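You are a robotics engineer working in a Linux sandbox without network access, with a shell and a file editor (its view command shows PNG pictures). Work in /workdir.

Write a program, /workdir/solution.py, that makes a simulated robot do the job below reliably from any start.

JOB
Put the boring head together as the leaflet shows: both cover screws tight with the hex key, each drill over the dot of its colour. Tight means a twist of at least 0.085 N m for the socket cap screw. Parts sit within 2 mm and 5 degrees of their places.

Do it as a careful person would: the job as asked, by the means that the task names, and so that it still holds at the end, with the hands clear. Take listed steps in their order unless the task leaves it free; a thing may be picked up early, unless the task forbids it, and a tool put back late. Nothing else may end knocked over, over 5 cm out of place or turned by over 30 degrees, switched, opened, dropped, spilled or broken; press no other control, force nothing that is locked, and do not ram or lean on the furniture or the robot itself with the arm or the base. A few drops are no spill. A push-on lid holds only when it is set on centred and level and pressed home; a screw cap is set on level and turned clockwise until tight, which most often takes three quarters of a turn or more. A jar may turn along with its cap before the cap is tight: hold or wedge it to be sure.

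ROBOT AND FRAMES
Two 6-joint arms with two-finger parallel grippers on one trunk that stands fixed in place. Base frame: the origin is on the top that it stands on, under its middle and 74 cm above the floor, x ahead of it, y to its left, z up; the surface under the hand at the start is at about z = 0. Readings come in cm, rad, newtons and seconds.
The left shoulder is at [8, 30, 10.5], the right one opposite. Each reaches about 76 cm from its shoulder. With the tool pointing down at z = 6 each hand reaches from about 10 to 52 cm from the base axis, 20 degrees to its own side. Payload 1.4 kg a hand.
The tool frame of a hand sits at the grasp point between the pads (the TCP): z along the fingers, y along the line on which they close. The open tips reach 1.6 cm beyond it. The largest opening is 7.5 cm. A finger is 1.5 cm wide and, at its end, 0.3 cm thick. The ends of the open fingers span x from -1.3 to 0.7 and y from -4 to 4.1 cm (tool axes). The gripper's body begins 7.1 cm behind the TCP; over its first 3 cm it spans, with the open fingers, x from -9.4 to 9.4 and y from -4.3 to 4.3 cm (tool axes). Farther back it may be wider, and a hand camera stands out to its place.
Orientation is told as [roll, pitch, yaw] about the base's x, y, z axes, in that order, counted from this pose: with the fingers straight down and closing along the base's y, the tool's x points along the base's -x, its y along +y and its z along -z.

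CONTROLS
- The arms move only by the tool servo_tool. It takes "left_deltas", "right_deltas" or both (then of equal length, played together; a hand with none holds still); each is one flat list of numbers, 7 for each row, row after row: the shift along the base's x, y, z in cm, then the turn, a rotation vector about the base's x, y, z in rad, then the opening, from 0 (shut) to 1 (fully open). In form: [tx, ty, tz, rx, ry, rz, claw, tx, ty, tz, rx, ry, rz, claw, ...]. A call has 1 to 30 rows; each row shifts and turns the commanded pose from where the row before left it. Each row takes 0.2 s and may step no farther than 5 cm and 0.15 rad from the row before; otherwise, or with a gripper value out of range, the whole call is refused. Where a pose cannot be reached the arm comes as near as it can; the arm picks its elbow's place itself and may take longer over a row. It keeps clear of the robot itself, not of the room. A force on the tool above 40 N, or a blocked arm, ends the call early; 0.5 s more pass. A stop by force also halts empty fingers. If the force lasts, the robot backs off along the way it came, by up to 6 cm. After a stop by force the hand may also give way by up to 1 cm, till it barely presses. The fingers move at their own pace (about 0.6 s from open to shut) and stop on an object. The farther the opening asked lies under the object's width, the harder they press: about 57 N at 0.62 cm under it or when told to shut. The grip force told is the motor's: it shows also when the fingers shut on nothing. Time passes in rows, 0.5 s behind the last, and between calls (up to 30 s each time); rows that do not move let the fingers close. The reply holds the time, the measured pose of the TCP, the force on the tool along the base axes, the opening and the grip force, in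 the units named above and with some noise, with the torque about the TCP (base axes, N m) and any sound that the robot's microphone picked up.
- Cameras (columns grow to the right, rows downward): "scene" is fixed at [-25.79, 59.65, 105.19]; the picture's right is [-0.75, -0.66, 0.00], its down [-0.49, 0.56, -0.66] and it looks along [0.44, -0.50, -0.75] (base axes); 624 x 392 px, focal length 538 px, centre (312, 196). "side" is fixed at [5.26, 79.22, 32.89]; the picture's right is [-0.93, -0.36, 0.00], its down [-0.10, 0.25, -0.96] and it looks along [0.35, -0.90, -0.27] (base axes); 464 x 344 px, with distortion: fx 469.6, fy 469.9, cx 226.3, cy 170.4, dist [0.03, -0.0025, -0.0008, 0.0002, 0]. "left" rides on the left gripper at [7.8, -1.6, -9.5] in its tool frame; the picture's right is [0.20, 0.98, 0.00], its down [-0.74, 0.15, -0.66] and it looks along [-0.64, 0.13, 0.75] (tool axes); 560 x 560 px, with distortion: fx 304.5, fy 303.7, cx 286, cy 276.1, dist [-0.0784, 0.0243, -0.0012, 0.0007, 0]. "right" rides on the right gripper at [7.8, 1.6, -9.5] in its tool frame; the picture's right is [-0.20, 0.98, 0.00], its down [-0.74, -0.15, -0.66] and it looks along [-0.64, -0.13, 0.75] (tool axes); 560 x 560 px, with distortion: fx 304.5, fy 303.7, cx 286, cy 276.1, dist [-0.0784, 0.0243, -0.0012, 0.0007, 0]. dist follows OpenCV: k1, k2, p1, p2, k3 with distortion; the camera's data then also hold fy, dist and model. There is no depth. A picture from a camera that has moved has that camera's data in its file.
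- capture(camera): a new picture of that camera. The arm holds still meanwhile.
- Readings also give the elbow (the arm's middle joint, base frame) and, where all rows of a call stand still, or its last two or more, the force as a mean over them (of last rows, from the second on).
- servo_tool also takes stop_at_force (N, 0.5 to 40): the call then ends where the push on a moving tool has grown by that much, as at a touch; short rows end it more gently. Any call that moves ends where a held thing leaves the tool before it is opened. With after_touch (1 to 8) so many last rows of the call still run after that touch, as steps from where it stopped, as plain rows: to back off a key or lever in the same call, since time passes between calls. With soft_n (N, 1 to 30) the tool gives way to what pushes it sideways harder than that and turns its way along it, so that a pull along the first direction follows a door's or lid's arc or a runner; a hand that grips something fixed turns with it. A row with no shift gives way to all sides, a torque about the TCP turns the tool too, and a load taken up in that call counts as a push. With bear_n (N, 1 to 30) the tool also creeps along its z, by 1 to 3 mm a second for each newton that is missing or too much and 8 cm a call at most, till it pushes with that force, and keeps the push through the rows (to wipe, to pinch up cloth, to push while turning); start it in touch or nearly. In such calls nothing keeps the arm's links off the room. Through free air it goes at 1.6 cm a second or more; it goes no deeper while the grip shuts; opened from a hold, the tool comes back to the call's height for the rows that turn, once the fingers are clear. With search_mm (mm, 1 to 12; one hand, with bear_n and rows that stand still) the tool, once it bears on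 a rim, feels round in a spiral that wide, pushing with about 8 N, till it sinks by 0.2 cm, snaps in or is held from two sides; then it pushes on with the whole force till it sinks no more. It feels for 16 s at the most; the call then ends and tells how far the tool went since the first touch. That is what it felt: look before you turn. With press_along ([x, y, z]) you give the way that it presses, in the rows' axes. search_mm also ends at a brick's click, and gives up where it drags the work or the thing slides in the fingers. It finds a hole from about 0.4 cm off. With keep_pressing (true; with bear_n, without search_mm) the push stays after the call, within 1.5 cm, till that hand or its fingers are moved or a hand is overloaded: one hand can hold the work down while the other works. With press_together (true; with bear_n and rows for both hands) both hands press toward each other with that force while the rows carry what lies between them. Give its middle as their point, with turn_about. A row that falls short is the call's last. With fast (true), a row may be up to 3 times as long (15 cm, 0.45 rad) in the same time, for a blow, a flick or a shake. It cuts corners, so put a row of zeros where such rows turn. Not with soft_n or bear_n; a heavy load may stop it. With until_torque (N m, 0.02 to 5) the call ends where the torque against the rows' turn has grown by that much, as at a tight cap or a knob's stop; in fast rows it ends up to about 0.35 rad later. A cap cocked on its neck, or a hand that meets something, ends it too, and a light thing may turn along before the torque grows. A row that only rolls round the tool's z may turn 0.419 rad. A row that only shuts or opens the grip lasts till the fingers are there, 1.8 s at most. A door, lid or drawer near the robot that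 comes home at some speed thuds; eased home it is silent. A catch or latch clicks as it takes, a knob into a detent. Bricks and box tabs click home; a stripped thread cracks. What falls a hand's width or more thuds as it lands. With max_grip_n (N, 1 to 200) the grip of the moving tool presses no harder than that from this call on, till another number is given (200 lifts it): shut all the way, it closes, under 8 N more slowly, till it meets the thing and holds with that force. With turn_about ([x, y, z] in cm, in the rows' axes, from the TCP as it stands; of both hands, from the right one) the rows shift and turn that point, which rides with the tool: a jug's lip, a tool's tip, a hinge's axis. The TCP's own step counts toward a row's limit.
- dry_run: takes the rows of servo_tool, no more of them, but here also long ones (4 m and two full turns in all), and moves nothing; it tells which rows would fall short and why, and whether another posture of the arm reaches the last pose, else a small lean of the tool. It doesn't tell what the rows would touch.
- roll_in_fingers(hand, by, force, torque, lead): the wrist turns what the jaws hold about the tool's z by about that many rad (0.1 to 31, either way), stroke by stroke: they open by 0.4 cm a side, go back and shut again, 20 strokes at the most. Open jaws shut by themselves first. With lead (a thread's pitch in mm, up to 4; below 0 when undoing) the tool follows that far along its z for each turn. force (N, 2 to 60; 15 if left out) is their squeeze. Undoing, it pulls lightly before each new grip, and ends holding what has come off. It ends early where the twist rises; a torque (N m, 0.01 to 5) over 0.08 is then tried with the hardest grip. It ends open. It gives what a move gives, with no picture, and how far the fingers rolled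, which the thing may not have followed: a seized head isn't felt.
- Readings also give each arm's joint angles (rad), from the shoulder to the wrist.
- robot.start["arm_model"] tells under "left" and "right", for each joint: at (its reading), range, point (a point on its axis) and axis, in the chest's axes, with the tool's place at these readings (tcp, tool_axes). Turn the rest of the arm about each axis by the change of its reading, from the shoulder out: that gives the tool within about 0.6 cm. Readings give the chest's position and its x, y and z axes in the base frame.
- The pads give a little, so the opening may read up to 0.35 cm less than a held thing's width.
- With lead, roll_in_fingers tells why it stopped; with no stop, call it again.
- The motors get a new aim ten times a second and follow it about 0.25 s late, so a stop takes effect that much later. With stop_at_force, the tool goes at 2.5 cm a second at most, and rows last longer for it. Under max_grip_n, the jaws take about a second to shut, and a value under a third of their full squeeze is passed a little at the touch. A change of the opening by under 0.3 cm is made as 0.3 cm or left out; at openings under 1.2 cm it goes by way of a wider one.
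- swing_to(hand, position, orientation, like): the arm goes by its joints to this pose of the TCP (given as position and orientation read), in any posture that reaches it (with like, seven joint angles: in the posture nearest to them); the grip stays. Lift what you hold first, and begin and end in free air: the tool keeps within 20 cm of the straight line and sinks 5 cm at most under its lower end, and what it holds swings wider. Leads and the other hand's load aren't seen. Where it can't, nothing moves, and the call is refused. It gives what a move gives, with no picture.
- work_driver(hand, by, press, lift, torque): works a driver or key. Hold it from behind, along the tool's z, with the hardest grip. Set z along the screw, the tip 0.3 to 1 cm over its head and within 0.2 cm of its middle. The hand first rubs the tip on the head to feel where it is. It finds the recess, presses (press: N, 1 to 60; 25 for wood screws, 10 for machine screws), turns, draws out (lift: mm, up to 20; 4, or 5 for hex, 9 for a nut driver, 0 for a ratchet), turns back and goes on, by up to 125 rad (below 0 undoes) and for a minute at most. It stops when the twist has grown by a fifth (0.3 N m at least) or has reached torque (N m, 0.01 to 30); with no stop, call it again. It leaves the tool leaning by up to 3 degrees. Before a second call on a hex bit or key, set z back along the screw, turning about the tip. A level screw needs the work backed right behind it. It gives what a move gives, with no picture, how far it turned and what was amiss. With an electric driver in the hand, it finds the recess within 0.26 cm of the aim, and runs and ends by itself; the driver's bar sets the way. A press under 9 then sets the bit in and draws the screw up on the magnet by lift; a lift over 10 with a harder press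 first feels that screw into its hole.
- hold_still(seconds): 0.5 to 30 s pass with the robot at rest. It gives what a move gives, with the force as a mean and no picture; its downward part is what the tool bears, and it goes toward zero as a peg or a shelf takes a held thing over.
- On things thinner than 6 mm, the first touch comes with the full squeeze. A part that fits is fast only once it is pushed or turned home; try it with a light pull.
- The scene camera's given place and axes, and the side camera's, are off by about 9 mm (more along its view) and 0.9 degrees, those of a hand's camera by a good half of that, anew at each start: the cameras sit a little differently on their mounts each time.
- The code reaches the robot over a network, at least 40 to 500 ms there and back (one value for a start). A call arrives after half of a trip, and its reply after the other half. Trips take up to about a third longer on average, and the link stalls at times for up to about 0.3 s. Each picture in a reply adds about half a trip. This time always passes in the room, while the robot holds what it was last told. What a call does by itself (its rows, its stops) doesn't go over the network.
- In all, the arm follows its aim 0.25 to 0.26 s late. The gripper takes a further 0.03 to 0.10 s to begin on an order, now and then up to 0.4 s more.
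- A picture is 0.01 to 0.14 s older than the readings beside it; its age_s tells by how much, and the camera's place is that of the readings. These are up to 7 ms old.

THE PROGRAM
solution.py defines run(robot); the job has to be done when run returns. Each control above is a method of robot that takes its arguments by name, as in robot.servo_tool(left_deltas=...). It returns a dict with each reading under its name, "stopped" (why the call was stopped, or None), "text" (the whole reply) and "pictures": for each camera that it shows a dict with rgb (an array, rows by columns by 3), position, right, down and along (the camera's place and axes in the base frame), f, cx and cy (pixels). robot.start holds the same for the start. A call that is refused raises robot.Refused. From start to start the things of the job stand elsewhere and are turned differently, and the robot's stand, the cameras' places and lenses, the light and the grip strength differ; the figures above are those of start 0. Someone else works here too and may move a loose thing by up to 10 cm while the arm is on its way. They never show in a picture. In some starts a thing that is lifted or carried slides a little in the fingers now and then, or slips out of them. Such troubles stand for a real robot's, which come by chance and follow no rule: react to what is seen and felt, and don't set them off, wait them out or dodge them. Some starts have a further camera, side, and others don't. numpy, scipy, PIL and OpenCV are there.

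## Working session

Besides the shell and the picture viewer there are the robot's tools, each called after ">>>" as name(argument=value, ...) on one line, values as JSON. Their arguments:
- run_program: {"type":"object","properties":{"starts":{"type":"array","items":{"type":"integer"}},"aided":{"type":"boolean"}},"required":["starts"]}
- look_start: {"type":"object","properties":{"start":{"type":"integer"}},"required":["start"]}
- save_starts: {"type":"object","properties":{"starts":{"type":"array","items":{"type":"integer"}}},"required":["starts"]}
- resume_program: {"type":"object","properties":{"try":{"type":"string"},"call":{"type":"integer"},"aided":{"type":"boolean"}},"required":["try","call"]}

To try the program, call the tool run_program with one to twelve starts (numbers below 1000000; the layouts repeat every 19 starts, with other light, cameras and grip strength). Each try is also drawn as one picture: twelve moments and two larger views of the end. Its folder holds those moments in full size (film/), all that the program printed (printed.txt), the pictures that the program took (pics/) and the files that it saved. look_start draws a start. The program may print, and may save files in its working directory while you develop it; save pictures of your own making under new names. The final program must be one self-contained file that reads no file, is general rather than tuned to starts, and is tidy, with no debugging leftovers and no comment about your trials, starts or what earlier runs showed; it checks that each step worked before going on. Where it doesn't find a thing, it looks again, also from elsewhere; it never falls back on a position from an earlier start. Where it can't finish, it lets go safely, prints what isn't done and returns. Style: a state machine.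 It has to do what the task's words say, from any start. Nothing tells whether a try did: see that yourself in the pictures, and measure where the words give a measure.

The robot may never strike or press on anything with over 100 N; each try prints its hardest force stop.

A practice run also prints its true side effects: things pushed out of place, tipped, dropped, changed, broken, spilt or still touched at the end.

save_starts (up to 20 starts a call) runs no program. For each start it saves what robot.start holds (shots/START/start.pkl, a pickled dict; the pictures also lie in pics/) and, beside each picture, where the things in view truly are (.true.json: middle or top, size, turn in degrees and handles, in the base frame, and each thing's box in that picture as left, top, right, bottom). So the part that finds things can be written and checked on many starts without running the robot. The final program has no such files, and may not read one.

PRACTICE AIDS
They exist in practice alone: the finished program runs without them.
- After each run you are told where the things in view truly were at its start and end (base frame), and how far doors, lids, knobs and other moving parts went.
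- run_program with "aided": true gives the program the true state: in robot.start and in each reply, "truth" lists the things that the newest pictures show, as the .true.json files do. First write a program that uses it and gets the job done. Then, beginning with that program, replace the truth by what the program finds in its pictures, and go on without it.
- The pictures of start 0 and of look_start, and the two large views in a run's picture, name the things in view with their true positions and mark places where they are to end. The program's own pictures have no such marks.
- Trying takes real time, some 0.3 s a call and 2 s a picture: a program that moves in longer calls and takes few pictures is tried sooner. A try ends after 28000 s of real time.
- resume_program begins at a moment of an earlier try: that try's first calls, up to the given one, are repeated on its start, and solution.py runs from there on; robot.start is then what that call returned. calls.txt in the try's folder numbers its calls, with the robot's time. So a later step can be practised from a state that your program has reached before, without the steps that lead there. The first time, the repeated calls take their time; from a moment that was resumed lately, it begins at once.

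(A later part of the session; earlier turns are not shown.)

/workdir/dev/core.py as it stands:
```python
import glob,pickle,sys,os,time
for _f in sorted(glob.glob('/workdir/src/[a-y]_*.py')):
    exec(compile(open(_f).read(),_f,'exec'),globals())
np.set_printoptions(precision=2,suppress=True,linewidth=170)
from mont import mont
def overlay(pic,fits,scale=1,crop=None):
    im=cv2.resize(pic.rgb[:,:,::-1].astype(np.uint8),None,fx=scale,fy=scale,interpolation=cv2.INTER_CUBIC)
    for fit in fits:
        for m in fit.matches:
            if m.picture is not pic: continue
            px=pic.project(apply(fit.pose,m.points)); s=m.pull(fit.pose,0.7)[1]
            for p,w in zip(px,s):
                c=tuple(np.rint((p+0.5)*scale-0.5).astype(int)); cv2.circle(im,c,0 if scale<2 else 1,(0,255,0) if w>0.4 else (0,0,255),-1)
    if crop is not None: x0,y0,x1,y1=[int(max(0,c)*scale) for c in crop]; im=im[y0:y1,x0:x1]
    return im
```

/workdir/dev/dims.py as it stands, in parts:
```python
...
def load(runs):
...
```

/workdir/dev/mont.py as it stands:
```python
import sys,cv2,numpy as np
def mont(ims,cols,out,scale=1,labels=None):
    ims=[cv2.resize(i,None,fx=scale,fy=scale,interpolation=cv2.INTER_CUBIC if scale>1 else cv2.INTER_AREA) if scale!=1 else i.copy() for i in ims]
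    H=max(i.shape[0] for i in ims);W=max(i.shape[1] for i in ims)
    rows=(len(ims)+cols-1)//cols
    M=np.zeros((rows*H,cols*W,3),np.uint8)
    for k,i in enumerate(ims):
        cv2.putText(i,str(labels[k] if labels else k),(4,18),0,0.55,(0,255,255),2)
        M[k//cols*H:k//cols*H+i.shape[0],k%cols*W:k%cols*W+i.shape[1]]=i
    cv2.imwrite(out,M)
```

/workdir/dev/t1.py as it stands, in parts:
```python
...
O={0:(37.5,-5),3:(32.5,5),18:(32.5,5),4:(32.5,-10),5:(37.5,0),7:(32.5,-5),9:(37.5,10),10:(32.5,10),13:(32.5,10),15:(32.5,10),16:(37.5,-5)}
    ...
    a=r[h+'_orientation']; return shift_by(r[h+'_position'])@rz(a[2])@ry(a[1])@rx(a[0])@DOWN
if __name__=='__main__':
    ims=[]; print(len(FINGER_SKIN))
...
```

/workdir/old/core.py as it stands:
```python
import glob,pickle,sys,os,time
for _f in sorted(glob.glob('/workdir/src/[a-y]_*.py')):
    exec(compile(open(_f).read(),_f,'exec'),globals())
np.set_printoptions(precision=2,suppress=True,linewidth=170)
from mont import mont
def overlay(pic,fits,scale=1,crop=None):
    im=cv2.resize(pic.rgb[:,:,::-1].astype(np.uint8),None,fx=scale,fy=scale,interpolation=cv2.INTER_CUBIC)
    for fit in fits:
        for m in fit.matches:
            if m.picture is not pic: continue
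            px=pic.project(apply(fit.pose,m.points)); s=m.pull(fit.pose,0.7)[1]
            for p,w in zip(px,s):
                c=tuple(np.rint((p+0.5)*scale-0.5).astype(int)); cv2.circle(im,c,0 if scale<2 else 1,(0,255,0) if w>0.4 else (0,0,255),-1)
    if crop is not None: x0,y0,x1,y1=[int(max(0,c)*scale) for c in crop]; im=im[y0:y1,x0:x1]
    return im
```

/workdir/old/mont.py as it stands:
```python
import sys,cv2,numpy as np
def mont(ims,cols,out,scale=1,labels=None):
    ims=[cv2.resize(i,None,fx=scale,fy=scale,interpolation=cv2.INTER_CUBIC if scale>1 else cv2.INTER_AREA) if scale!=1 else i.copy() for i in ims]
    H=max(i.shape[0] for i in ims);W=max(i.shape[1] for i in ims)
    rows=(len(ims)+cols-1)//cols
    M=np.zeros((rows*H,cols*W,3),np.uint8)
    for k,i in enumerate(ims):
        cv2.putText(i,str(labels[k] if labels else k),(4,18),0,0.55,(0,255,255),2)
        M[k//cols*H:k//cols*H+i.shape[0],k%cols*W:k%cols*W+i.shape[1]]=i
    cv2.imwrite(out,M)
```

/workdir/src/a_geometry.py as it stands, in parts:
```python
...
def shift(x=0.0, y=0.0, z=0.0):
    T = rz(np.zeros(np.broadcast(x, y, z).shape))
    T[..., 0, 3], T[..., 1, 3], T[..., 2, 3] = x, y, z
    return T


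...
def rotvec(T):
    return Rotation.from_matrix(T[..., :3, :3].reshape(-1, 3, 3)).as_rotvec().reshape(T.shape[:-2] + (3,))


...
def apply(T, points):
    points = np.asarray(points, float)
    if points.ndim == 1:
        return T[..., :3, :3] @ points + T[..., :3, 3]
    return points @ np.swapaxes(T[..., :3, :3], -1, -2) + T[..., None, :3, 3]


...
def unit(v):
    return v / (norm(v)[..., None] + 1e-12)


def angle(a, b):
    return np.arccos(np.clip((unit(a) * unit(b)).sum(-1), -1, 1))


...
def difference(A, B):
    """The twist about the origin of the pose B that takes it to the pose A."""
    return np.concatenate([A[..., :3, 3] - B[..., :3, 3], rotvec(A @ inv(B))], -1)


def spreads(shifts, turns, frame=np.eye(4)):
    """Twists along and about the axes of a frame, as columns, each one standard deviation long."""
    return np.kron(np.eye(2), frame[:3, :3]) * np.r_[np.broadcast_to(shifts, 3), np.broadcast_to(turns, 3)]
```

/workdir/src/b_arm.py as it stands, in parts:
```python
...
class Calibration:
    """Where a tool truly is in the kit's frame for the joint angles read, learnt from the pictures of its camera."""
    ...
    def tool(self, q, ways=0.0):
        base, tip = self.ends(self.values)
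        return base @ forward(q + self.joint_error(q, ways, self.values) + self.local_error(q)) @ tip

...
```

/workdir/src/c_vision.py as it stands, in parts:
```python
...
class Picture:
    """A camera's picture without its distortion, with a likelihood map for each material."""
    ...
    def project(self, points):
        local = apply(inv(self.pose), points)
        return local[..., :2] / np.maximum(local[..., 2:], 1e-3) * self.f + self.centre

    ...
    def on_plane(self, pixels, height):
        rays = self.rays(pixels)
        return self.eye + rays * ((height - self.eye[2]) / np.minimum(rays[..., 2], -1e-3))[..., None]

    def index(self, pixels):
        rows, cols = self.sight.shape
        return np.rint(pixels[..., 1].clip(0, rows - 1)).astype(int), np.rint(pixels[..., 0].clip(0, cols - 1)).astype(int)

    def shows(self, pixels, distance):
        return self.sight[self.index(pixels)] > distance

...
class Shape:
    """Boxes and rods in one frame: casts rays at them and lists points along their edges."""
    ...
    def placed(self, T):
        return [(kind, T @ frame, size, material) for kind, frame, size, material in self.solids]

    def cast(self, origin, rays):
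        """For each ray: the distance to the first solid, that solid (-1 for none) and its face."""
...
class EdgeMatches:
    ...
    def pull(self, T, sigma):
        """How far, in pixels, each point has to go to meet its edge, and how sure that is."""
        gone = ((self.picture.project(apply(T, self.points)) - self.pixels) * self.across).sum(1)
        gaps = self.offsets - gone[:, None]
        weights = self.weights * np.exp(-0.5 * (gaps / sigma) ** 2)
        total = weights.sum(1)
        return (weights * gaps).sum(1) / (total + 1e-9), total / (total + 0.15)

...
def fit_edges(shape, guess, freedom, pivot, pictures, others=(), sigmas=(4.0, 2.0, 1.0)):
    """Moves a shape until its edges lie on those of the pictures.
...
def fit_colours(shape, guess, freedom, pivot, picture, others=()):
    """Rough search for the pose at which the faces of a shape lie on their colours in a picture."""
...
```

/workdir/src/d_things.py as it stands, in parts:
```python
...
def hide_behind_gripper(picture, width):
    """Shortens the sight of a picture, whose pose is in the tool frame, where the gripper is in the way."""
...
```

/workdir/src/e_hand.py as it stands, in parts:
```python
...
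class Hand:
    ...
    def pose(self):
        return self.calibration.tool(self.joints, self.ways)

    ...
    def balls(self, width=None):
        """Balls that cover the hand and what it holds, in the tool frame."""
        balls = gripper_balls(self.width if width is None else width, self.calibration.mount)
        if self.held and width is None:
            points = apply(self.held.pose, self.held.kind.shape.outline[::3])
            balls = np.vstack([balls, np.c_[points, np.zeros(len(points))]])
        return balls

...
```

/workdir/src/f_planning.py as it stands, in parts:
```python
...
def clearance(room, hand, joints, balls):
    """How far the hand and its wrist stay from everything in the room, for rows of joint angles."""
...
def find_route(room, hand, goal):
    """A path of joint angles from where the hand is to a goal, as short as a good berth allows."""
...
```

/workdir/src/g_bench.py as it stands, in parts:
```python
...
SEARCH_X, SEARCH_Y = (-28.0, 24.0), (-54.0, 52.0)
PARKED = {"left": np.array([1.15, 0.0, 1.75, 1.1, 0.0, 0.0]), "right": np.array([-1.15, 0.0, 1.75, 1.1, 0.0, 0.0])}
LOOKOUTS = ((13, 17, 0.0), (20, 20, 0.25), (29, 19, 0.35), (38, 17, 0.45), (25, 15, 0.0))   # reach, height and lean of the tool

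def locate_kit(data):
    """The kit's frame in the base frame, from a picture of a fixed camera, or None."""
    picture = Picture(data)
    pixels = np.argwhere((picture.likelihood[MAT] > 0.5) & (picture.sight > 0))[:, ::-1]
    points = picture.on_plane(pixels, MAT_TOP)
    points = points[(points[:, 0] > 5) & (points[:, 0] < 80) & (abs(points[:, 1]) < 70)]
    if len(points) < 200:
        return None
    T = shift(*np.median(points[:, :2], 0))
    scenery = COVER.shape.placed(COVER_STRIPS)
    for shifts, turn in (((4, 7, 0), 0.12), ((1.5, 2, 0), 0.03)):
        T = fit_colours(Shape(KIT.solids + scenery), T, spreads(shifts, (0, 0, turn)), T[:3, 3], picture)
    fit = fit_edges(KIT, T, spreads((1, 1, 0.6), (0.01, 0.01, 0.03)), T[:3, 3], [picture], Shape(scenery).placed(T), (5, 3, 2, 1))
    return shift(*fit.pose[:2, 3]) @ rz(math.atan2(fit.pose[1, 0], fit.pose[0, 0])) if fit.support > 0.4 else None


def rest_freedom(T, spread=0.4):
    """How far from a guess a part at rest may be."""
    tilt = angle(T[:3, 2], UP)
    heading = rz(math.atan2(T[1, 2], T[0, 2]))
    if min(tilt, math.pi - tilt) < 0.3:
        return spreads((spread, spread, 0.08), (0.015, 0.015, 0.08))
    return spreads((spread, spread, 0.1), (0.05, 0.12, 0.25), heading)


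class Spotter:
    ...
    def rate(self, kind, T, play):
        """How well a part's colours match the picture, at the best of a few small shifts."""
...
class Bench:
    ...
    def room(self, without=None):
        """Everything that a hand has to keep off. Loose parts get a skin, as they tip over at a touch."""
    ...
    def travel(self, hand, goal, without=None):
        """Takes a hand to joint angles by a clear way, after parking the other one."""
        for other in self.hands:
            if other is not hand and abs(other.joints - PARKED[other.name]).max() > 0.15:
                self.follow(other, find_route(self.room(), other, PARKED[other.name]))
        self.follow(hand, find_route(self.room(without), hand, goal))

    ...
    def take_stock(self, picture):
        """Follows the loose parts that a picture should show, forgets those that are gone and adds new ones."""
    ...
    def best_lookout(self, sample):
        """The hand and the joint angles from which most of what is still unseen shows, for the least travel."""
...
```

```bash
cd /workdir/dev; cat > t2.py <<'E'
from t1 import *
ims=[]
for i in (1,2,3,11,12,13,14,16,18):
    s=pickle.load(open(f'../shots/{i}/start.pkl','rb')); picture=p=Picture(s['pictures']['scene'])
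    pixels = np.argwhere((picture.likelihood[MAT] > 0.5) & (picture.sight > 0))[:, ::-1]
    points = picture.on_plane(pixels, MAT_TOP)
    points = points[(points[:, 0] > 5) & (points[:, 0] < 80) & (abs(points[:, 1]) < 70)]
    T = shift(*np.median(points[:, :2], 0)); o=O.get(i,(37.5,5)); print(i,p.tint,T[:2,3]-o,end=' ')
    scenery = COVER.shape.placed(COVER_STRIPS)
    for shifts, turn in (((4, 7, 0), 0.12), ((1.5, 2, 0), 0.03)):
        T = fit_colours(Shape(KIT.solids + scenery), T, spreads(shifts, (0, 0, turn)), T[:3, 3], picture); print(T[:2,3]-o,end=' ')
    fit = fit_edges(KIT, T, spreads((1, 1, 0.6), (0.01, 0.01, 0.03)), T[:3, 3], [picture], Shape(scenery).placed(T), (5, 3, 2, 1)); print(fit.pose[:2,3]-o,fit.support)
    ims.append(overlay(p,[fit])[30:-30,30:-30])
mont(ims,3,'../v/a.png',0.8)
E
python t2.py
```

```text
1 [0.19 0.   4.84] [ 6.32 12.31] [16.5  69.13] [17.29 74.62] [16.99 74.12] 0.12304749236870308
2 [0.16 0.02 4.84] [  1.64 -20.85] [ 16.53 -63.26] [ 20.96 -66.67] [ 22.22 -66.47] 0.3725819656154606
3 [0.17 0.   4.87] [  4.62 -12.19] [ 27.95 -56.49] [ 34.98 -63.32] [ 34.98 -63.32] 0.0
11 [0.2  0.01 4.93] [ -2.66 -15.48] [ 17.5  -53.89] [ 26.01 -61.13] [ 26.01 -61.13] 0.0
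12 [0.15 0.   4.79] [ -5.34 -22.9 ] [-12.93 -87.73] [-14.09 -95.51] [-14.09 -95.51] 0.0
13 [0.16 0.   4.86] [ -5.9  -12.11] [ -1.86 -48.85] [ -1.18 -50.96] [  0.32 -49.72] 0.23050285148841376
14 [0.12 0.01 4.88] [ 4.42 -1.46] [40.18  2.56] [46.81  9.19] [46.81  9.19] 0.0
16 [ 0.06 -0.01  4.8 ] [ -4.34 -19.78] [ -0.94 -53.29] [ -0.76 -55.05] [ -0.08 -53.88] 0.32092989317952675
18 [ 0.09 -0.    4.88] [ -3.45 -22.87] [  1.99 -70.18] [  2.85 -73.23] [  1.18 -70.14] 0.3355180506116597
```

View /workdir/v/a.png

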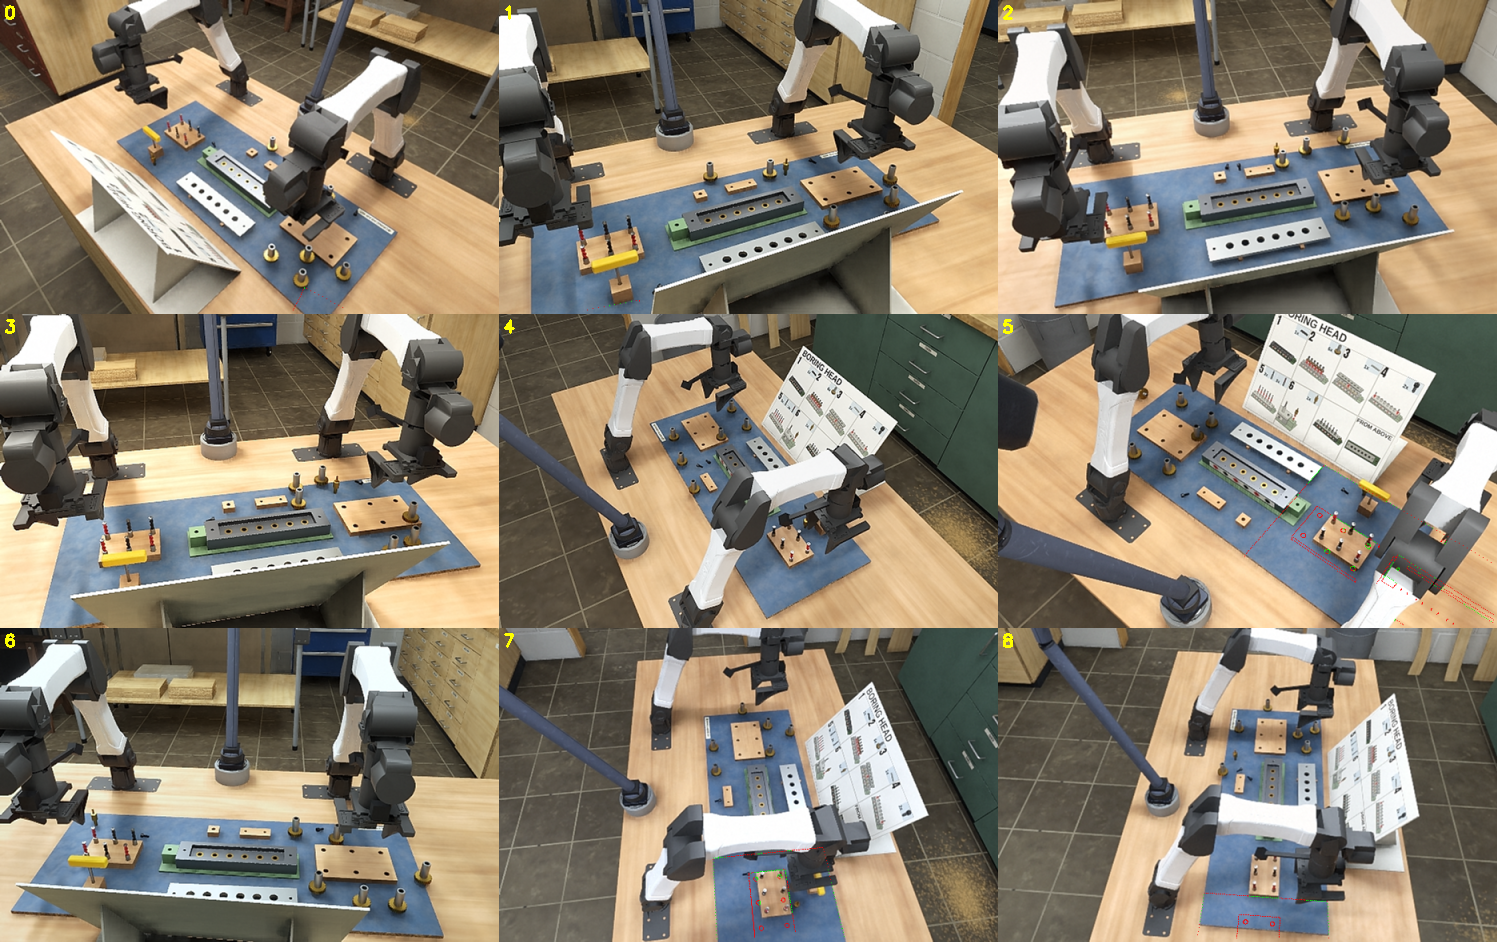

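```bash
cd /workdir; python - <<'E'
s=open('src/g_bench.py').read()
a=s.index('def locate_kit'); b=s.index('def rest_freedom')
s=s[:a]+'''def locate_kit(data):
    """The kit's frame in the base frame, from a picture of a fixed camera, or None."""
    picture, cell, materials = Picture(data), 0.5, (MAT, WOOD, GREEN)
    ground = np.moveaxis(np.mgrid[-25:100:cell, -90:90:cell, 1.5:2], 0, -1)[:, :, 0]
    pixels = picture.project(ground)
    seen = np.dstack([(picture.rate(pixels, m) > 0.3) & picture.shows(pixels, 0) for m in materials]).astype(np.float32)
    plan = np.moveaxis(np.mgrid[-24:24:cell, -50:50:cell, -999:-998], 0, -1)[:, :, 0]
    expected = KIT.materials[KIT.cast(1000 * UP, unit(plan.reshape(-1, 3)))[1]].reshape(plan.shape[:2])
    template = np.dstack([np.where(expected == m, 3.0 if m == GREEN else 1.0, -0.7) for m in materials]).astype(np.float32)
    middle, best = (plan.shape[1] / 2, plan.shape[0] / 2), (-math.inf, None)
    for yaw in np.arange(-0.45, 0.46, 0.05):
        turned = cv2.warpAffine(template, cv2.getRotationMatrix2D(middle, math.degrees(yaw), 1), plan.shape[1::-1])
        _, score, _, (col, row) = cv2.minMaxLoc(cv2.matchTemplate(seen, turned, cv2.TM_CCORR))
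        best = max(best, (score, shift(*(ground[row, col] - plan[0, 0])[:2]) @ rz(yaw)), key=lambda pair: pair[0])
    T = best[1]
    fit = fit_edges(KIT, T, spreads((1, 1, 0.6), (0.01, 0.01, 0.03)), T[:3, 3], [picture], COVER.shape.placed(T @ COVER_STRIPS), (5, 3, 2, 1))
    return shift(*fit.pose[:2, 3]) @ rz(math.atan2(fit.pose[1, 0], fit.pose[0, 0])) if fit.support > 0.3 else None


'''+s[b:]
open('src/g_bench.py','w').write(s)
E
cat > dev/t2.py <<'E'
from t1 import *
fe=fit_edges
import core
def f2(*a,**k):
    f=fe(*a,**k); print(round(f.support,2),end=' '); return f
core.fit_edges=f2
for i in range(19):
    s=pickle.load(open(f'../shots/{i}/start.pkl','rb')); t=time.time(); T=locate_kit(s['pictures']['scene'])
    print(i,None if T is None else (T[:2,3]-O.get(i,(37.5,5)),float(np.degrees(rotvec(T))[2].round(1))),round(time.time()-t,2))
E
cd dev; python t2.py
```

```text
0.67 0 (array([-1.78, -0.08]), 0.4) 0.43
0.69 1 (array([-0.41, -1.47]), -0.1) 0.34
0.67 2 (array([-0.8 , -1.73]), 0.7) 0.36
0.69 3 (array([-1.72,  0.76]), 0.1) 0.35
0.65 4 (array([-0.16,  0.12]), -0.0) 0.36
0.72 5 (array([-0.01, -0.16]), 0.3) 0.36
0.73 6 (array([-0.07, -0.67]), 0.6) 0.38
0.65 7 (array([-0.69, -0.13]), -0.1) 0.35
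0.7 8 (array([-1.54, -1.49]), 0.2) 0.35
0.75 9 (array([-0.96,  1.62]), 0.5) 0.36
0.68 10 (array([0.34, 0.98]), 0.0) 0.38
0.69 11 (array([-1.94,  0.69]), -0.8) 0.38
0.63 12 (array([-1.23,  1.7 ]), 1.0) 0.36
0.67 13 (array([0.58, 1.13]), 0.7) 0.35
0.68 14 (array([ 0.92, -0.21]), 0.2) 0.35
0.68 15 (array([0.71, 1.61]), -0.5) 0.35
0.65 16 (array([0.23, 0.5 ]), 0.3) 0.33
0.72 17 (array([ 0.58, -0.46]), 0.8) 0.36
0.61 18 (array([1.36, 1.34]), -0.3) 0.37
```

```bash
cd /workdir; df -h . | tail -1; ls runs/006_start13 runs/006_start13/pics | head -20; head -5 runs/006_start13/calls.txt
cat > dev/core.py <<'E'
import glob,pickle,sys,os,time
for _f in sorted(glob.glob('/workdir/src/[a-y]_*.py')):
    exec(compile(open(_f).read(),_f,'exec'),globals())
np.set_printoptions(precision=2,suppress=True,linewidth=170)
cv2.setNumThreads(1)
from mont import mont
ORIG={0:(37.5,-5),3:(32.5,5),18:(32.5,5),4:(32.5,-10),5:(37.5,0),7:(32.5,-5),9:(37.5,10),10:(32.5,10),13:(32.5,10),15:(32.5,10),16:(37.5,-5)}
def overlay(pic,fits,scale=1,crop=None):
    im=cv2.resize((255*(pic.rgb[:,:,::-1]/255)**0.75).astype(np.uint8),None,fx=scale,fy=scale,interpolation=cv2.INTER_CUBIC)
    for fit in fits:
        if not hasattr(fit,'marks'): mark(fit)
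        for p,px,s in fit.marks:
            if p!=id(pic): continue
            for q,w in zip(px,s):
                c=tuple(np.rint((q+0.5)*scale-0.5).astype(int)); cv2.circle(im,c,0 if scale<3 else 1,(0,255,0) if w>0.4 else (0,0,255),-1)
    if crop is not None: x0,y0,x1,y1=[int(max(0,c)*scale) for c in crop]; im=im[y0:y1,x0:x1]
    return im
def mark(fit): fit.marks=[(id(m.picture),m.picture.project(apply(fit.pose,m.points)),m.pull(fit.pose,0.7)[1]) for m in fit.matches]
def ph(T):
    "place, tilt, heading"
    return f"[{T[0,3]:.2f} {T[1,3]:.2f} {T[2,3]:.2f}] t{math.degrees(angle(T[:3,2],UP)):.1f} h{math.degrees(math.atan2(T[1,2],T[0,2])):.0f}"
def dd(A,B):
    d=difference(A,B); return f"{d[:3]} {np.degrees(d[3:]).round(1)}"
E
cat > dev/harness.py <<'E'
import core, traceback
from core import *
class Dev:
    n=0; npic=0; pic=None; fits=[]; out='.'; t=0; draw=True; verbose=True; cpu0=0
class Recorder:
    def __init__(s,robot):
        s._r=robot; s.start=robot.start; s.Refused=robot.Refused; s._f=open('calls.pkl','wb'); s._dump('start',{},robot.start)
    def _dump(s,name,kw,r):
        r=dict(r); r['pictures']={k:{**v,'rgb':cv2.imencode('.png',v['rgb'])[1]} for k,v in (r.get('pictures') or {}).items()}
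        pickle.dump((name,kw,r),s._f); s._f.flush()
    def __getattr__(s,name):
        def call(**kw):
            r=getattr(s._r,name)(**kw); s._dump(name,kw,r); after(name,kw,r); return r
        return call
def after(name,kw,r):
    Dev.n+=1; Dev.t=r.get('time_s',Dev.t)
    ex=[l for l in r.get('text','').split('\n') if ('reach' in l or 'short' in l or 'would meet' in l or 'sound' in l)]
    if ex or r.get('stopped'): dbg(f'  !! {name}',r.get('stopped'),[e[:200] for e in ex])
def dbg(*a):
    if Dev.verbose: print(f'#{Dev.n} p{Dev.npic} {Dev.t:.0f}s',*a,flush=True)
def records(run):
    f=open(glob.glob(f'/workdir/runs/{run}*/calls.pkl')[0],'rb')
    while True:
        try: name,kw,r=pickle.load(f)
        except EOFError: return
        for v in r['pictures'].values(): v['rgb']=cv2.imdecode(v['rgb'],1)
        yield name,kw,r
class End(BaseException): pass
class Replayer:
    class Refused(Exception): pass
    def __init__(s,run,skip=0):
        s._g=records(run); s.start=next(s._g)[2]
        for _ in range(skip): next(s._g)
    def __getattr__(s,name):
        def call(**kw):
            try: n,k,r=next(s._g)
            except StopIteration: raise End('log ends')
            if n!=name: raise End(f'diverged at {Dev.n}: {n} recorded, {name} called')
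            after(name,kw,r); return r
        return call
def flush():
    if Dev.pic is not None and Dev.draw:
        os.makedirs(Dev.out+'/ov',exist_ok=True); cv2.imwrite(f'{Dev.out}/ov/{Dev.npic:03d}.jpg',overlay(Dev.pic,Dev.fits,2,(20,20,600,430)),[cv2.IMWRITE_JPEG_QUALITY,88])
    Dev.pic=None; Dev.fits=[]
_fe=core.fit_edges
def fe(shape,*a,**k):
    f=_fe(shape,*a,**k)
    if Dev.draw: mark(f); Dev.fits.append(f)
    f.shape=shape; Dev.last=f; return f
core.fit_edges=fit_edges=fe
_cap=Hand.capture
def cap(self):
    flush(); Dev.npic+=1; Dev.pic=_cap(self); return Dev.pic
Hand.capture=cap
_learn=Calibration.learn
def learn(self,q,ways,camera,cov):
    T=self.tool(q,ways); Dev.innov=dd(camera@inv(self.mount),T)+f' s{Dev.last.support:.2f} n{Dev.last.count}'; _learn(self,q,ways,camera,cov)
Calibration.learn=learn
_look=Bench.look
def look(self,hand,*a,**k):
    Dev.innov=None; p=_look(self,hand,*a,**k)
    if Dev.verbose>1 or Dev.innov is None: dbg('look',hand.name,Dev.innov or f'no kit fit s{Dev.last.support:.2f} n{Dev.last.count}')
    return p
Bench.look=look
def save(obj,name):
    import io
    class P(pickle.Pickler):
        def persistent_id(s,o):
            if isinstance(o,(Recorder,Replayer)): return 'robot'
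            if isinstance(o,Kind): return o.name
            if isinstance(o,(Picture,Fit)): return 'none'
    with open(name,'wb') as f: P(f).dump((obj,Dev.n,Dev.npic))
def load(name,robot):
    class U(pickle.Unpickler):
        def persistent_load(s,i): return robot if i=='robot' else None if i=='none' else [k for k in KINDS if k.name==i][0]
    obj,Dev.n,Dev.npic=U(open(glob.glob(name)[0],'rb')).load(); return obj
def launch(robot,main):
    t=time.time()
    try: main(Recorder(robot))
    except Exception: traceback.print_exc(file=sys.stdout)
    flush(); print(f'real {time.time()-t:.0f}s cpu {time.process_time():.0f}s calls {Dev.n} pics {Dev.npic}')
def replay(run,main,skip=0):
    Dev.out='/workdir/v'
    try: main(Replayer(run,skip))
    except End as e: print(e)
    flush()
E
cat > dev/e1.py <<'E'
from harness import *
def survey(robot):
    b=Bench(robot,locate_kit(robot.start['pictures']['scene']))
    sample=Picture(robot.start['pictures']['left']); sample.pose=b.hands[0].calibration.mount; hide_behind_gripper(sample,7.5)
    for k in range(20):
        gain,hand,q=b.best_lookout(sample)
        b.travel(hand,q); p=b.look(hand); b.take_stock(p)
        n=[sum(p.kind is k for p in b.parts) for k in KINDS]
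        if Dev.verbose>1: dbg(f'gain {gain:.1f}',q,n)
        if all(a>=k.count for a,k in zip(n,KINDS)) and all(len(h.calibration.sights)>=3 for h in b.hands): break
    b.surveyed=True
    return b
def main(robot):
    Dev.verbose=2
    b=survey(robot)
    save(b,'bench.pkl'); print(Dev.n,b.redness)
    for p in b.parts: print(p.kind.name,p.middle,ph(p.pose),round(p.seen_from))
if __name__=='__main__': replay(sys.argv[1],main)
E
cat > solution.py <<'E'
import sys; sys.path.insert(0,'/workdir/dev')
from e1 import *
def run(robot): launch(robot,main)
E
cat > dev/fake.py <<'E'
from harness import *
s=pickle.load(open('../shots/3/start.pkl','rb'))
class R: start=s
t=time.time(); b=Bench(R,locate_kit(s['pictures']['scene'])); print(time.time()-t)
sample=Picture(s['pictures']['left']); sample.pose=b.hands[0].calibration.mount; hide_behind_gripper(sample,7.5)
t=time.time(); g,h,q=b.best_lookout(sample); print(g,h.name,q,time.time()-t)
for h in b.hands:
    t=time.time(); p=find_route(b.room(),h,PARKED[h.name]); print(len(p),time.time()-t,h.calibration.tool(p[::12])[:,:3,3], clearance(b.room(),h,p[::6],h.balls()))
E
cd dev; python fake.py
```

```text
/dev/vda        252G  1.7G   80G   3% /
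runs/006_start13:
calls.txt
film
film.png
log.pkl
pics
printed.txt
solution.py

runs/006_start13/pics:
000_left.json
000_left.png
000_right.json
000_right.png
000_scene.json
000_scene.png
000_side.json
000_side.png
002_left.json
002_left.png
1 1.9 s servo_tool
2 1.9 s capture
3 2.9 s servo_tool
4 3.0 s capture
5 5.5 s servo_tool
0.630162239074707
88.08686096928615 left [-0.75 -0.32  1.78  1.43 -0.04  0.56] 0.04275345802307129
64 0.0650014877319336 [[  8.99  23.96  13.01]
 [  8.17  29.25  15.04]
 [  5.37  36.63  15.01]
 [  0.94  42.95  14.87]
 [ -4.76  47.87  14.61]
 [-11.31  51.16  14.24]] [0.89 2.   2.   2.   2.   2.   2.   2.   2.   2.   2.  ]
64 0.06293320655822754 [[  9.14 -35.55  13.09]
 [  8.25 -40.88  15.12]
 [  5.34 -48.28  15.08]
 [  0.81 -54.57  14.92]
 [ -4.97 -59.43  14.65]
 [-11.58 -62.64  14.25]] [0.97 2.   2.   2.   2.   2.   2.   2.   2.   2.   2.  ]
```

```bash
cd /workdir; sed -i 's/\[1.15, 0.0, 1.75/[1.15, -0.1, 1.75/; s/\[-1.15, 0.0, 1.75/[-1.15, -0.1, 1.75/' src/g_bench.py
```

```text
(no output)
```

>>> run_program(starts=[19,32])

```text
start 19: the program ran to its end; ended at 69 s after 43 calls; force stops 0; side effects: none; picture: runs/007_start19/film.png
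truly, at the start (base frame, cm): geared spindle middle [51.9, 11.1, 3.5], turned -155.0 degrees; red dowel drill middle [39.5, -28.0, 4.1], turned -90.0 degrees; geared spindle middle [46.7, 23.7, 3.5], turned -168.0 degrees; black dowel drill middle [39.5, -32.4, 4.1], turned -90.0 degrees; geared spindle middle [47.9, 18.1, 3.5], turned -51.0 degrees; red dowel drill middle [34.5, -36.8, 4.1], turned -90.0 degrees; geared spindle middle [23.7, 18.8, 3.5], turned -110.0 degrees; black dowel drill middle [34.5, -28.0, 4.1], turned -90.0 degrees; geared spindle middle [30.9, 34.1, 2.6], turned 104.0 degrees; red dowel drill middle [39.5, -36.8, 4.1], turned -90.0 degrees; geared spindle middle [28.8, 4.0, 3.5], turned -7.0 degrees; black dowel drill middle [34.5, -32.4, 4.1], turned -90.0 degrees; gear cover plate middle [48.3, -5.0, 2.2], turned -89.0 degrees; brass index pin middle [51.3, -33.5, 3.4], turned 82.0 degrees; socket cap screw middle [21.0, 2.7, 0.9], turned -176.0 degrees; socket cap screw middle [28.1, -28.8, 1.3], turned -110.0 degrees
truly, at the end (base frame, cm): geared spindle middle [51.9, 11.1, 3.5], turned -155.0 degrees; red dowel drill middle [39.5, -28.0, 4.1], turned -90.0 degrees; geared spindle middle [46.7, 23.7, 3.5], turned -168.0 degrees; black dowel drill middle [39.5, -32.4, 4.1], turned -90.0 degrees; geared spindle middle [47.9, 18.1, 3.5], turned -51.0 degrees; red dowel drill middle [34.5, -36.8, 4.1], turned -90.0 degrees; geared spindle middle [23.7, 18.8, 3.5], turned -110.0 degrees; black dowel drill middle [34.5, -28.0, 4.1], turned -90.0 degrees; geared spindle middle [30.9, 34.1, 2.6], turned 104.0 degrees; red dowel drill middle [39.5, -36.8, 4.1], turned -90.0 degrees; geared spindle middle [28.8, 4.0, 3.5], turned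 -7.0 degrees; black dowel drill middle [34.5, -32.4, 4.1], turned -90.0 degrees; gear cover plate middle [48.3, -5.0, 2.2], turned -89.0 degrees; brass index pin middle [51.3, -33.5, 3.4], turned 82.0 degrees; socket cap screw middle [21.0, 2.7, 0.9], turned -176.0 degrees; socket cap screw middle [28.1, -28.8, 1.3], turned -110.0 degrees
  ] [6, 1, 4, 0, 3, 5, 0]
#29 p13 51s look right [ 0.02 -0.04  0.  ] [-0.  0. -0.] s0.82 n1767
#29 p13 51s gain 20.6 [ 0.6   0.18  1.47  1.04 -0.   -0.  ] [6, 1, 4, 0, 3, 5, 0]
#31 p14 54s look right [-0.01  0.01  0.01] [ 0. -0.  0.] s0.81 n1764
#31 p14 54s gain 20.6 [ 0.6   0.18  1.47  1.04 -0.   -0.  ] [6, 1, 4, 0, 3, 5, 0]
#33 p15 56s look right [-0.06  0.07 -0.  ] [-0.   0.   0.1] s0.81 n1730
#33 p15 56s gain 20.5 [ 0.6   0.18  1.47  1.04 -0.   -0.  ] [6, 1, 4, 0, 3, 5, 0]
#35 p16 58s look right [ 0.05 -0.09  0.03] [-0.1 -0.  -0.1] s0.81 n1746
#35 p16 58s gain 20.5 [ 0.6   0.18  1.47  1.04 -0.   -0.  ] [6, 1, 4, 0, 3, 4, 0]
#37 p17 61s look right [-0.05  0.05  0.04] [0.  0.  0.1] s0.82 n2003
#37 p17 61s gain 32.4 [0.9  0.18 1.47 1.04 0.   0.  ] [6, 1, 4, 0, 3, 5, 0]
#39 p18 63s look right [ 0.13 -0.09  0.  ] [-0.   0.  -0.3] s0.83 n1970
#39 p18 63s gain 22.8 [0.9  0.18 1.47 1.04 0.   0.  ] [6, 1, 4, 0, 3, 5, 0]
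#41 p19 66s look right [-0.01  0.02 -0.02] [-0.1 -0.   0.1] s0.81 n1715
#41 p19 66s gain 20.9 [ 0.6   0.18  1.47  1.04 -0.   -0.  ] [6, 1, 4, 0, 3, 5, 0]
#43 p20 68s look right [-0.04  0.07 -0.01] [0.  0.  0.1] s0.81 n1729
#43 p20 68s gain 22.5 [ 0.6   0.18  1.47  1.04 -0.   -0.  ] [6, 1, 4, 0, 3, 5, 0]
43 [ 13.33 -12.46  14.22 -11.65  11.9   -7.42]
cover [10.83  0.01  2.19] [10.83 0.01 1.79] t0.3 h-7 30
red drill [  2.   -31.77   4.03] [1.99 -31.77 1.18] t0.2 h-7 25
red drill [ -3.   -31.77   4.04] [-3.00 -31.76 1.19] t0.1 h-89 23
red drill [  1.89 -22.9    4.16] [1.87 -22.87 1.31] t0.8 h-47 21
black drill [  1.89 -27.23   4.02] [1.90 -27.22 1.17] t0.2 h-131 23
black drill [ -2.95 -27.42   4.02] [-2.90 -27.46 1.17] t1.2 h137 22
black drill [ -2.98 -22.99   4.08] [-2.96 -23.00 1.23] t0.5 h150 22
screw [ -9.42 -23.76   1.81] [-8.90 -24.46 1.33] t61.5 h127 23
black drill [  0.17 -21.61   1.44] [3.01 -21.47 1.48] t90.8 h-177 23
screw [8.55 6.14 1.42] [9.46 5.74 1.48] t93.2 h156 32
spindle [-13.83  23.68   3.54] [-13.83 23.61 0.94] t1.4 h84 32
spindle [-8.66  9.07  3.4 ] [-8.64 9.00 0.80] t1.6 h102 26
spindle [-6.84 38.52  3.36] [-6.83 38.55 0.76] t0.7 h-111 28
spindle [10.44 23.13  3.44] [10.41 23.11 0.84] t0.9 h27 31
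spindle [ 9.27 28.76  3.4 ] [9.26 28.75 0.80] t0.5 h30 33
screw [ 7.96 -5.11  1.7 ] [7.95 -4.12 1.53] t80.6 h-89 28
screw [-16.44   7.82   0.87] [-16.94 7.51 0.05] t35.7 h32 32
spindle [14.42 16.11  3.47] [14.42 16.11 0.87] t0.1 h154 33
black drill [ 0.06 16.9   1.42] [-2.79 16.91 1.50] t91.8 h-0 34
real 119s cpu 15s calls 43 pics 20

start 32: the program ran to its end; ended at 50 s after 43 calls; force stops 0; side effects: none; picture: runs/007_start32/film.png
truly, at the start (base frame, cm): geared spindle middle [40.9, 40.4, 3.5], turned 28.0 degrees; red dowel drill middle [34.5, -13.0, 4.1], turned -90.0 degrees; geared spindle middle [40.4, 28.8, 3.5], turned -147.0 degrees; black dowel drill middle [34.5, -17.4, 4.1], turned -90.0 degrees; geared spindle middle [34.5, 28.6, 3.7], turned -90.0 degrees; red dowel drill middle [29.5, -21.8, 4.1], turned -90.0 degrees; geared spindle middle [20.2, 37.0, 3.5], turned 117.0 degrees; black dowel drill middle [29.5, -13.0, 4.1], turned -90.0 degrees; geared spindle middle [22.0, 26.6, 3.5], turned -168.0 degrees; red dowel drill middle [34.5, -21.8, 4.1], turned -90.0 degrees; geared spindle middle [37.2, 53.5, 1.3], turned 22.0 degrees; black dowel drill middle [29.5, -17.4, 4.1], turned -90.0 degrees; gear cover plate middle [43.3, 10.0, 2.2], turned -89.0 degrees; brass index pin middle [46.5, -14.4, 3.4], turned 127.0 degrees; socket cap screw middle [19.5, 19.0, 1.3], turned -82.0 degrees; socket cap screw middle [44.4, -10.5, 1.3], turned -37.0 degrees
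truly, at the end (base frame, cm): geared spindle middle [40.9, 40.4, 3.5], turned 28.0 degrees; red dowel drill middle [34.5, -13.0, 4.1], turned -90.0 degrees; geared spindle middle [40.4, 28.8, 3.5], turned -147.0 degrees; black dowel drill middle [34.5, -17.4, 4.1], turned -90.0 degrees; geared spindle middle [34.5, 28.6, 3.7], turned -90.0 degrees; red dowel drill middle [29.5, -21.8, 4.1], turned -90.0 degrees; geared spindle middle [20.2, 37.0, 3.5], turned 117.0 degrees; black dowel drill middle [29.5, -13.0, 4.1], turned -90.0 degrees; geared spindle middle [22.0, 26.6, 3.5], turned -168.0 degrees; red dowel drill middle [34.5, -21.8, 4.1], turned -90.0 degrees; geared spindle middle [37.2, 53.5, 1.3], turned 22.0 degrees; black dowel drill middle [29.5, -17.4, 4.1], turned -90.0 degrees; gear cover plate middle [43.3, 10.0, 2.2], turned -89.0 degrees; brass index pin middle [46.5, -14.4, 3.4], turned 127.0 degrees; socket cap screw middle [19.5, 19.0, 1.3], turned -82.0 degrees; socket cap screw middle [44.4, -10.5, 1.3], turned -37.0 degrees
  1.22 -0.04  0.6 ] [7, 1, 4, 0, 3, 5, 1]
#31 p14 42s look left [-0.03 -0.08  0.01] [ 0.  -0.  -0.2] s0.84 n937
#31 p14 42s gain 23.3 [-0.19 -0.09  1.67  1.22 -0.04  0.6 ] [7, 1, 4, 0, 3, 5, 1]
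#33 p15 43s look left [ 0.01 -0.01 -0.01] [ 0.1  0.  -0.1] s0.83 n937
#33 p15 43s gain 23.3 [-0.19 -0.09  1.67  1.22 -0.04  0.6 ] [7, 1, 4, 0, 3, 5, 1]
#35 p16 45s look left [ 0.04  0.09 -0.02] [-0.1  0.   0.2] s0.83 n950
#35 p16 45s gain 23.3 [-0.19 -0.09  1.67  1.22 -0.04  0.6 ] [7, 1, 4, 0, 3, 5, 1]
#37 p17 46s look left [-0.03 -0.07  0.02] [ 0.1 -0.  -0.2] s0.84 n942
#37 p17 46s gain 23.3 [-0.19 -0.09  1.67  1.22 -0.04  0.6 ] [7, 1, 4, 0, 3, 5, 1]
#39 p18 47s look left [ 0.   -0.01  0.01] [0.  0.  0.1] s0.83 n951
#39 p18 47s gain 23.3 [-0.19 -0.09  1.67  1.22 -0.04  0.6 ] [7, 1, 4, 0, 3, 5, 1]
#41 p19 49s look left [-0.01 -0.01 -0.  ] [ 0.  -0.  -0.1] s0.83 n954
#41 p19 49s gain 23.3 [-0.19 -0.09  1.67  1.22 -0.04  0.6 ] [7, 1, 4, 0, 3, 5, 1]
#43 p20 50s look left [-0.   -0.01  0.  ] [ 0. -0. -0.] s0.83 n954
#43 p20 50s gain 23.3 [-0.19 -0.09  1.67  1.22 -0.04  0.6 ] [7, 1, 4, 0, 3, 5, 1]
43 [ 1.59 -2.11  2.7  -1.99  2.63 -1.54]
cover [10.82 -0.01  2.21] [10.82 -0.01 1.81] t0.5 h32 32
spindle [ 8.4  30.41  3.46] [8.37 30.38 0.86] t1.0 h45 37
spindle [-10.46  16.75   3.46] [-10.47 16.54 0.87] t4.5 h89 25
spindle [ 2.08 18.71  3.5 ] [2.04 18.68 0.90] t1.0 h38 28
spindle [-12.86  26.72   3.11] [-11.07 26.81 1.23] t43.8 h-177 25
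spindle [ 13.33 -25.58   2.27] [15.37 -23.96 2.23] t89.3 h-142 45
spindle [ 8.12 18.95  3.17] [8.05 18.90 0.57] t1.9 h37 31
screw [ 11.91 -20.53   1.28] [11.90 -21.50 1.04] t76.5 h89 35
screw [-12.85   8.79   1.85] [-12.35 8.69 0.99] t30.5 h169 25
screw [ 7.72 -5.5   1.76] [8.25 -5.93 1.03] t43.0 h141 32
red drill [  1.99 -22.99   4.04] [1.99 -23.00 1.19] t0.2 h129 27
red drill [  1.98 -31.81   4.06] [1.97 -31.81 1.21] t0.2 h61 23
red drill [ -3.03 -31.79   4.07] [-3.03 -31.78 1.22] t0.3 h-77 21
black drill [ -3.   -23.01   4.06] [-2.99 -23.02 1.21] t0.3 h131 25
black drill [ -2.99 -27.41   4.04] [-3.00 -27.42 1.19] t0.2 h22 23
black drill [  3.18 -26.65   1.38] [1.38 -28.85 1.48] t92.0 h51 28
spindle [ 4.77 43.52  1.18] [4.79 40.99 1.76] t102.8 h91 46
screw [7.72 7.17 1.85] [8.38 7.22 1.10] t40.9 h-176 32
black drill [  1.96 -27.38   4.03] [1.97 -27.38 1.18] t0.2 h-163 41
black drill [ -4.13 -26.01   1.43] [-4.17 -23.17 1.66] t94.7 h-89 38
index pin [ 19.01 -29.36   0.62] [20.68 -31.13 0.33] t83.3 h133 52
real 109s cpu 15s calls 43 pics 20
```

```bash
cd /workdir/dev; python - <<'E'
s=open('harness.py').read()
s=s.replace("if Dev.verbose: print(f'#{Dev.n} p{Dev.npic} {Dev.t:.0f}s',*a,flush=True)","if Dev.verbose: print(f'#{Dev.n} p{Dev.npic} {Dev.t:.0f}s',*a,flush=True,file=Dev.file)")
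s=s.replace("cpu0=0","file=sys.stdout").replace("    t=time.time()\n    try: main(Rec","    t=time.time(); Dev.file=open('log.txt','w')\n    try: main(Rec")
open('harness.py','w').write(s)
E
cat > ov.py <<'E'
import sys,glob,cv2
from mont import mont
run=sys.argv[1]; d='/workdir/v' if run=='v' else glob.glob(f'/workdir/runs/{run}*')[0]
idx=[int(a) for a in sys.argv[2].split(',')]; cols=int(sys.argv[3]); sc=float(sys.argv[4])
ims=[cv2.imread(f'{d}/ov/{i:03d}.jpg') for i in idx]
if len(sys.argv)>5: x0,y0,x1,y1=map(int,sys.argv[5].split(',')); ims=[i[y0:y1,x0:x1] for i in ims]
mont(ims,cols,'/workdir/v/a.png',sc,idx)
E
grep look ../runs/007_start19/printed.txt | head -12; python ov.py 007_start19 1,2,3,4,5,6 3 0.55
```

```text
#3 p1 6s look right [-1.2   0.84  0.09] [-0.1 -0.  -2.7] s0.80 n1681
#5 p2 10s look right [-0.24 -0.04 -0.31] [-0.9 -0.1  0.3] s0.81 n2059
#7 p3 14s look right [-0.   -0.11  0.02] [-0.1 -0.1 -0.2] s0.83 n2227
#10 p4 22s look left [-1.18  0.93 -0.1 ] [-0.7  1.  -0.9] s0.83 n811
#12 p5 26s look left [-0.05  0.03 -0.1 ] [ 0.6  0.1 -0.1] s0.82 n1453
#14 p6 28s look left [-0.01 -0.03 -0.03] [ 0.1  0.1 -0.1] s0.82 n1447
#17 p7 36s look right [ 0.12  0.13 -0.03] [-0.3 -0.2  0.2] s0.81 n490
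#19 p8 40s look right [-0.01  0.   -0.02] [ 0.1 -0.1 -0. ] s0.80 n610
#21 p9 42s look right [-0.04  0.08 -0.01] [ 0.  -0.1  0.1] s0.80 n539
#23 p10 45s look right [ 0.02 -0.01 -0.01] [-0.1  0.1  0. ] s0.82 n1768
#25 p11 47s look right [-0.01  0.03  0.  ] [-0.  0. -0.] s0.82 n1745
#27 p12 49s look right [ 0.03 -0.01 -0.02] [-0. -0. -0.] s0.82 n1750
```

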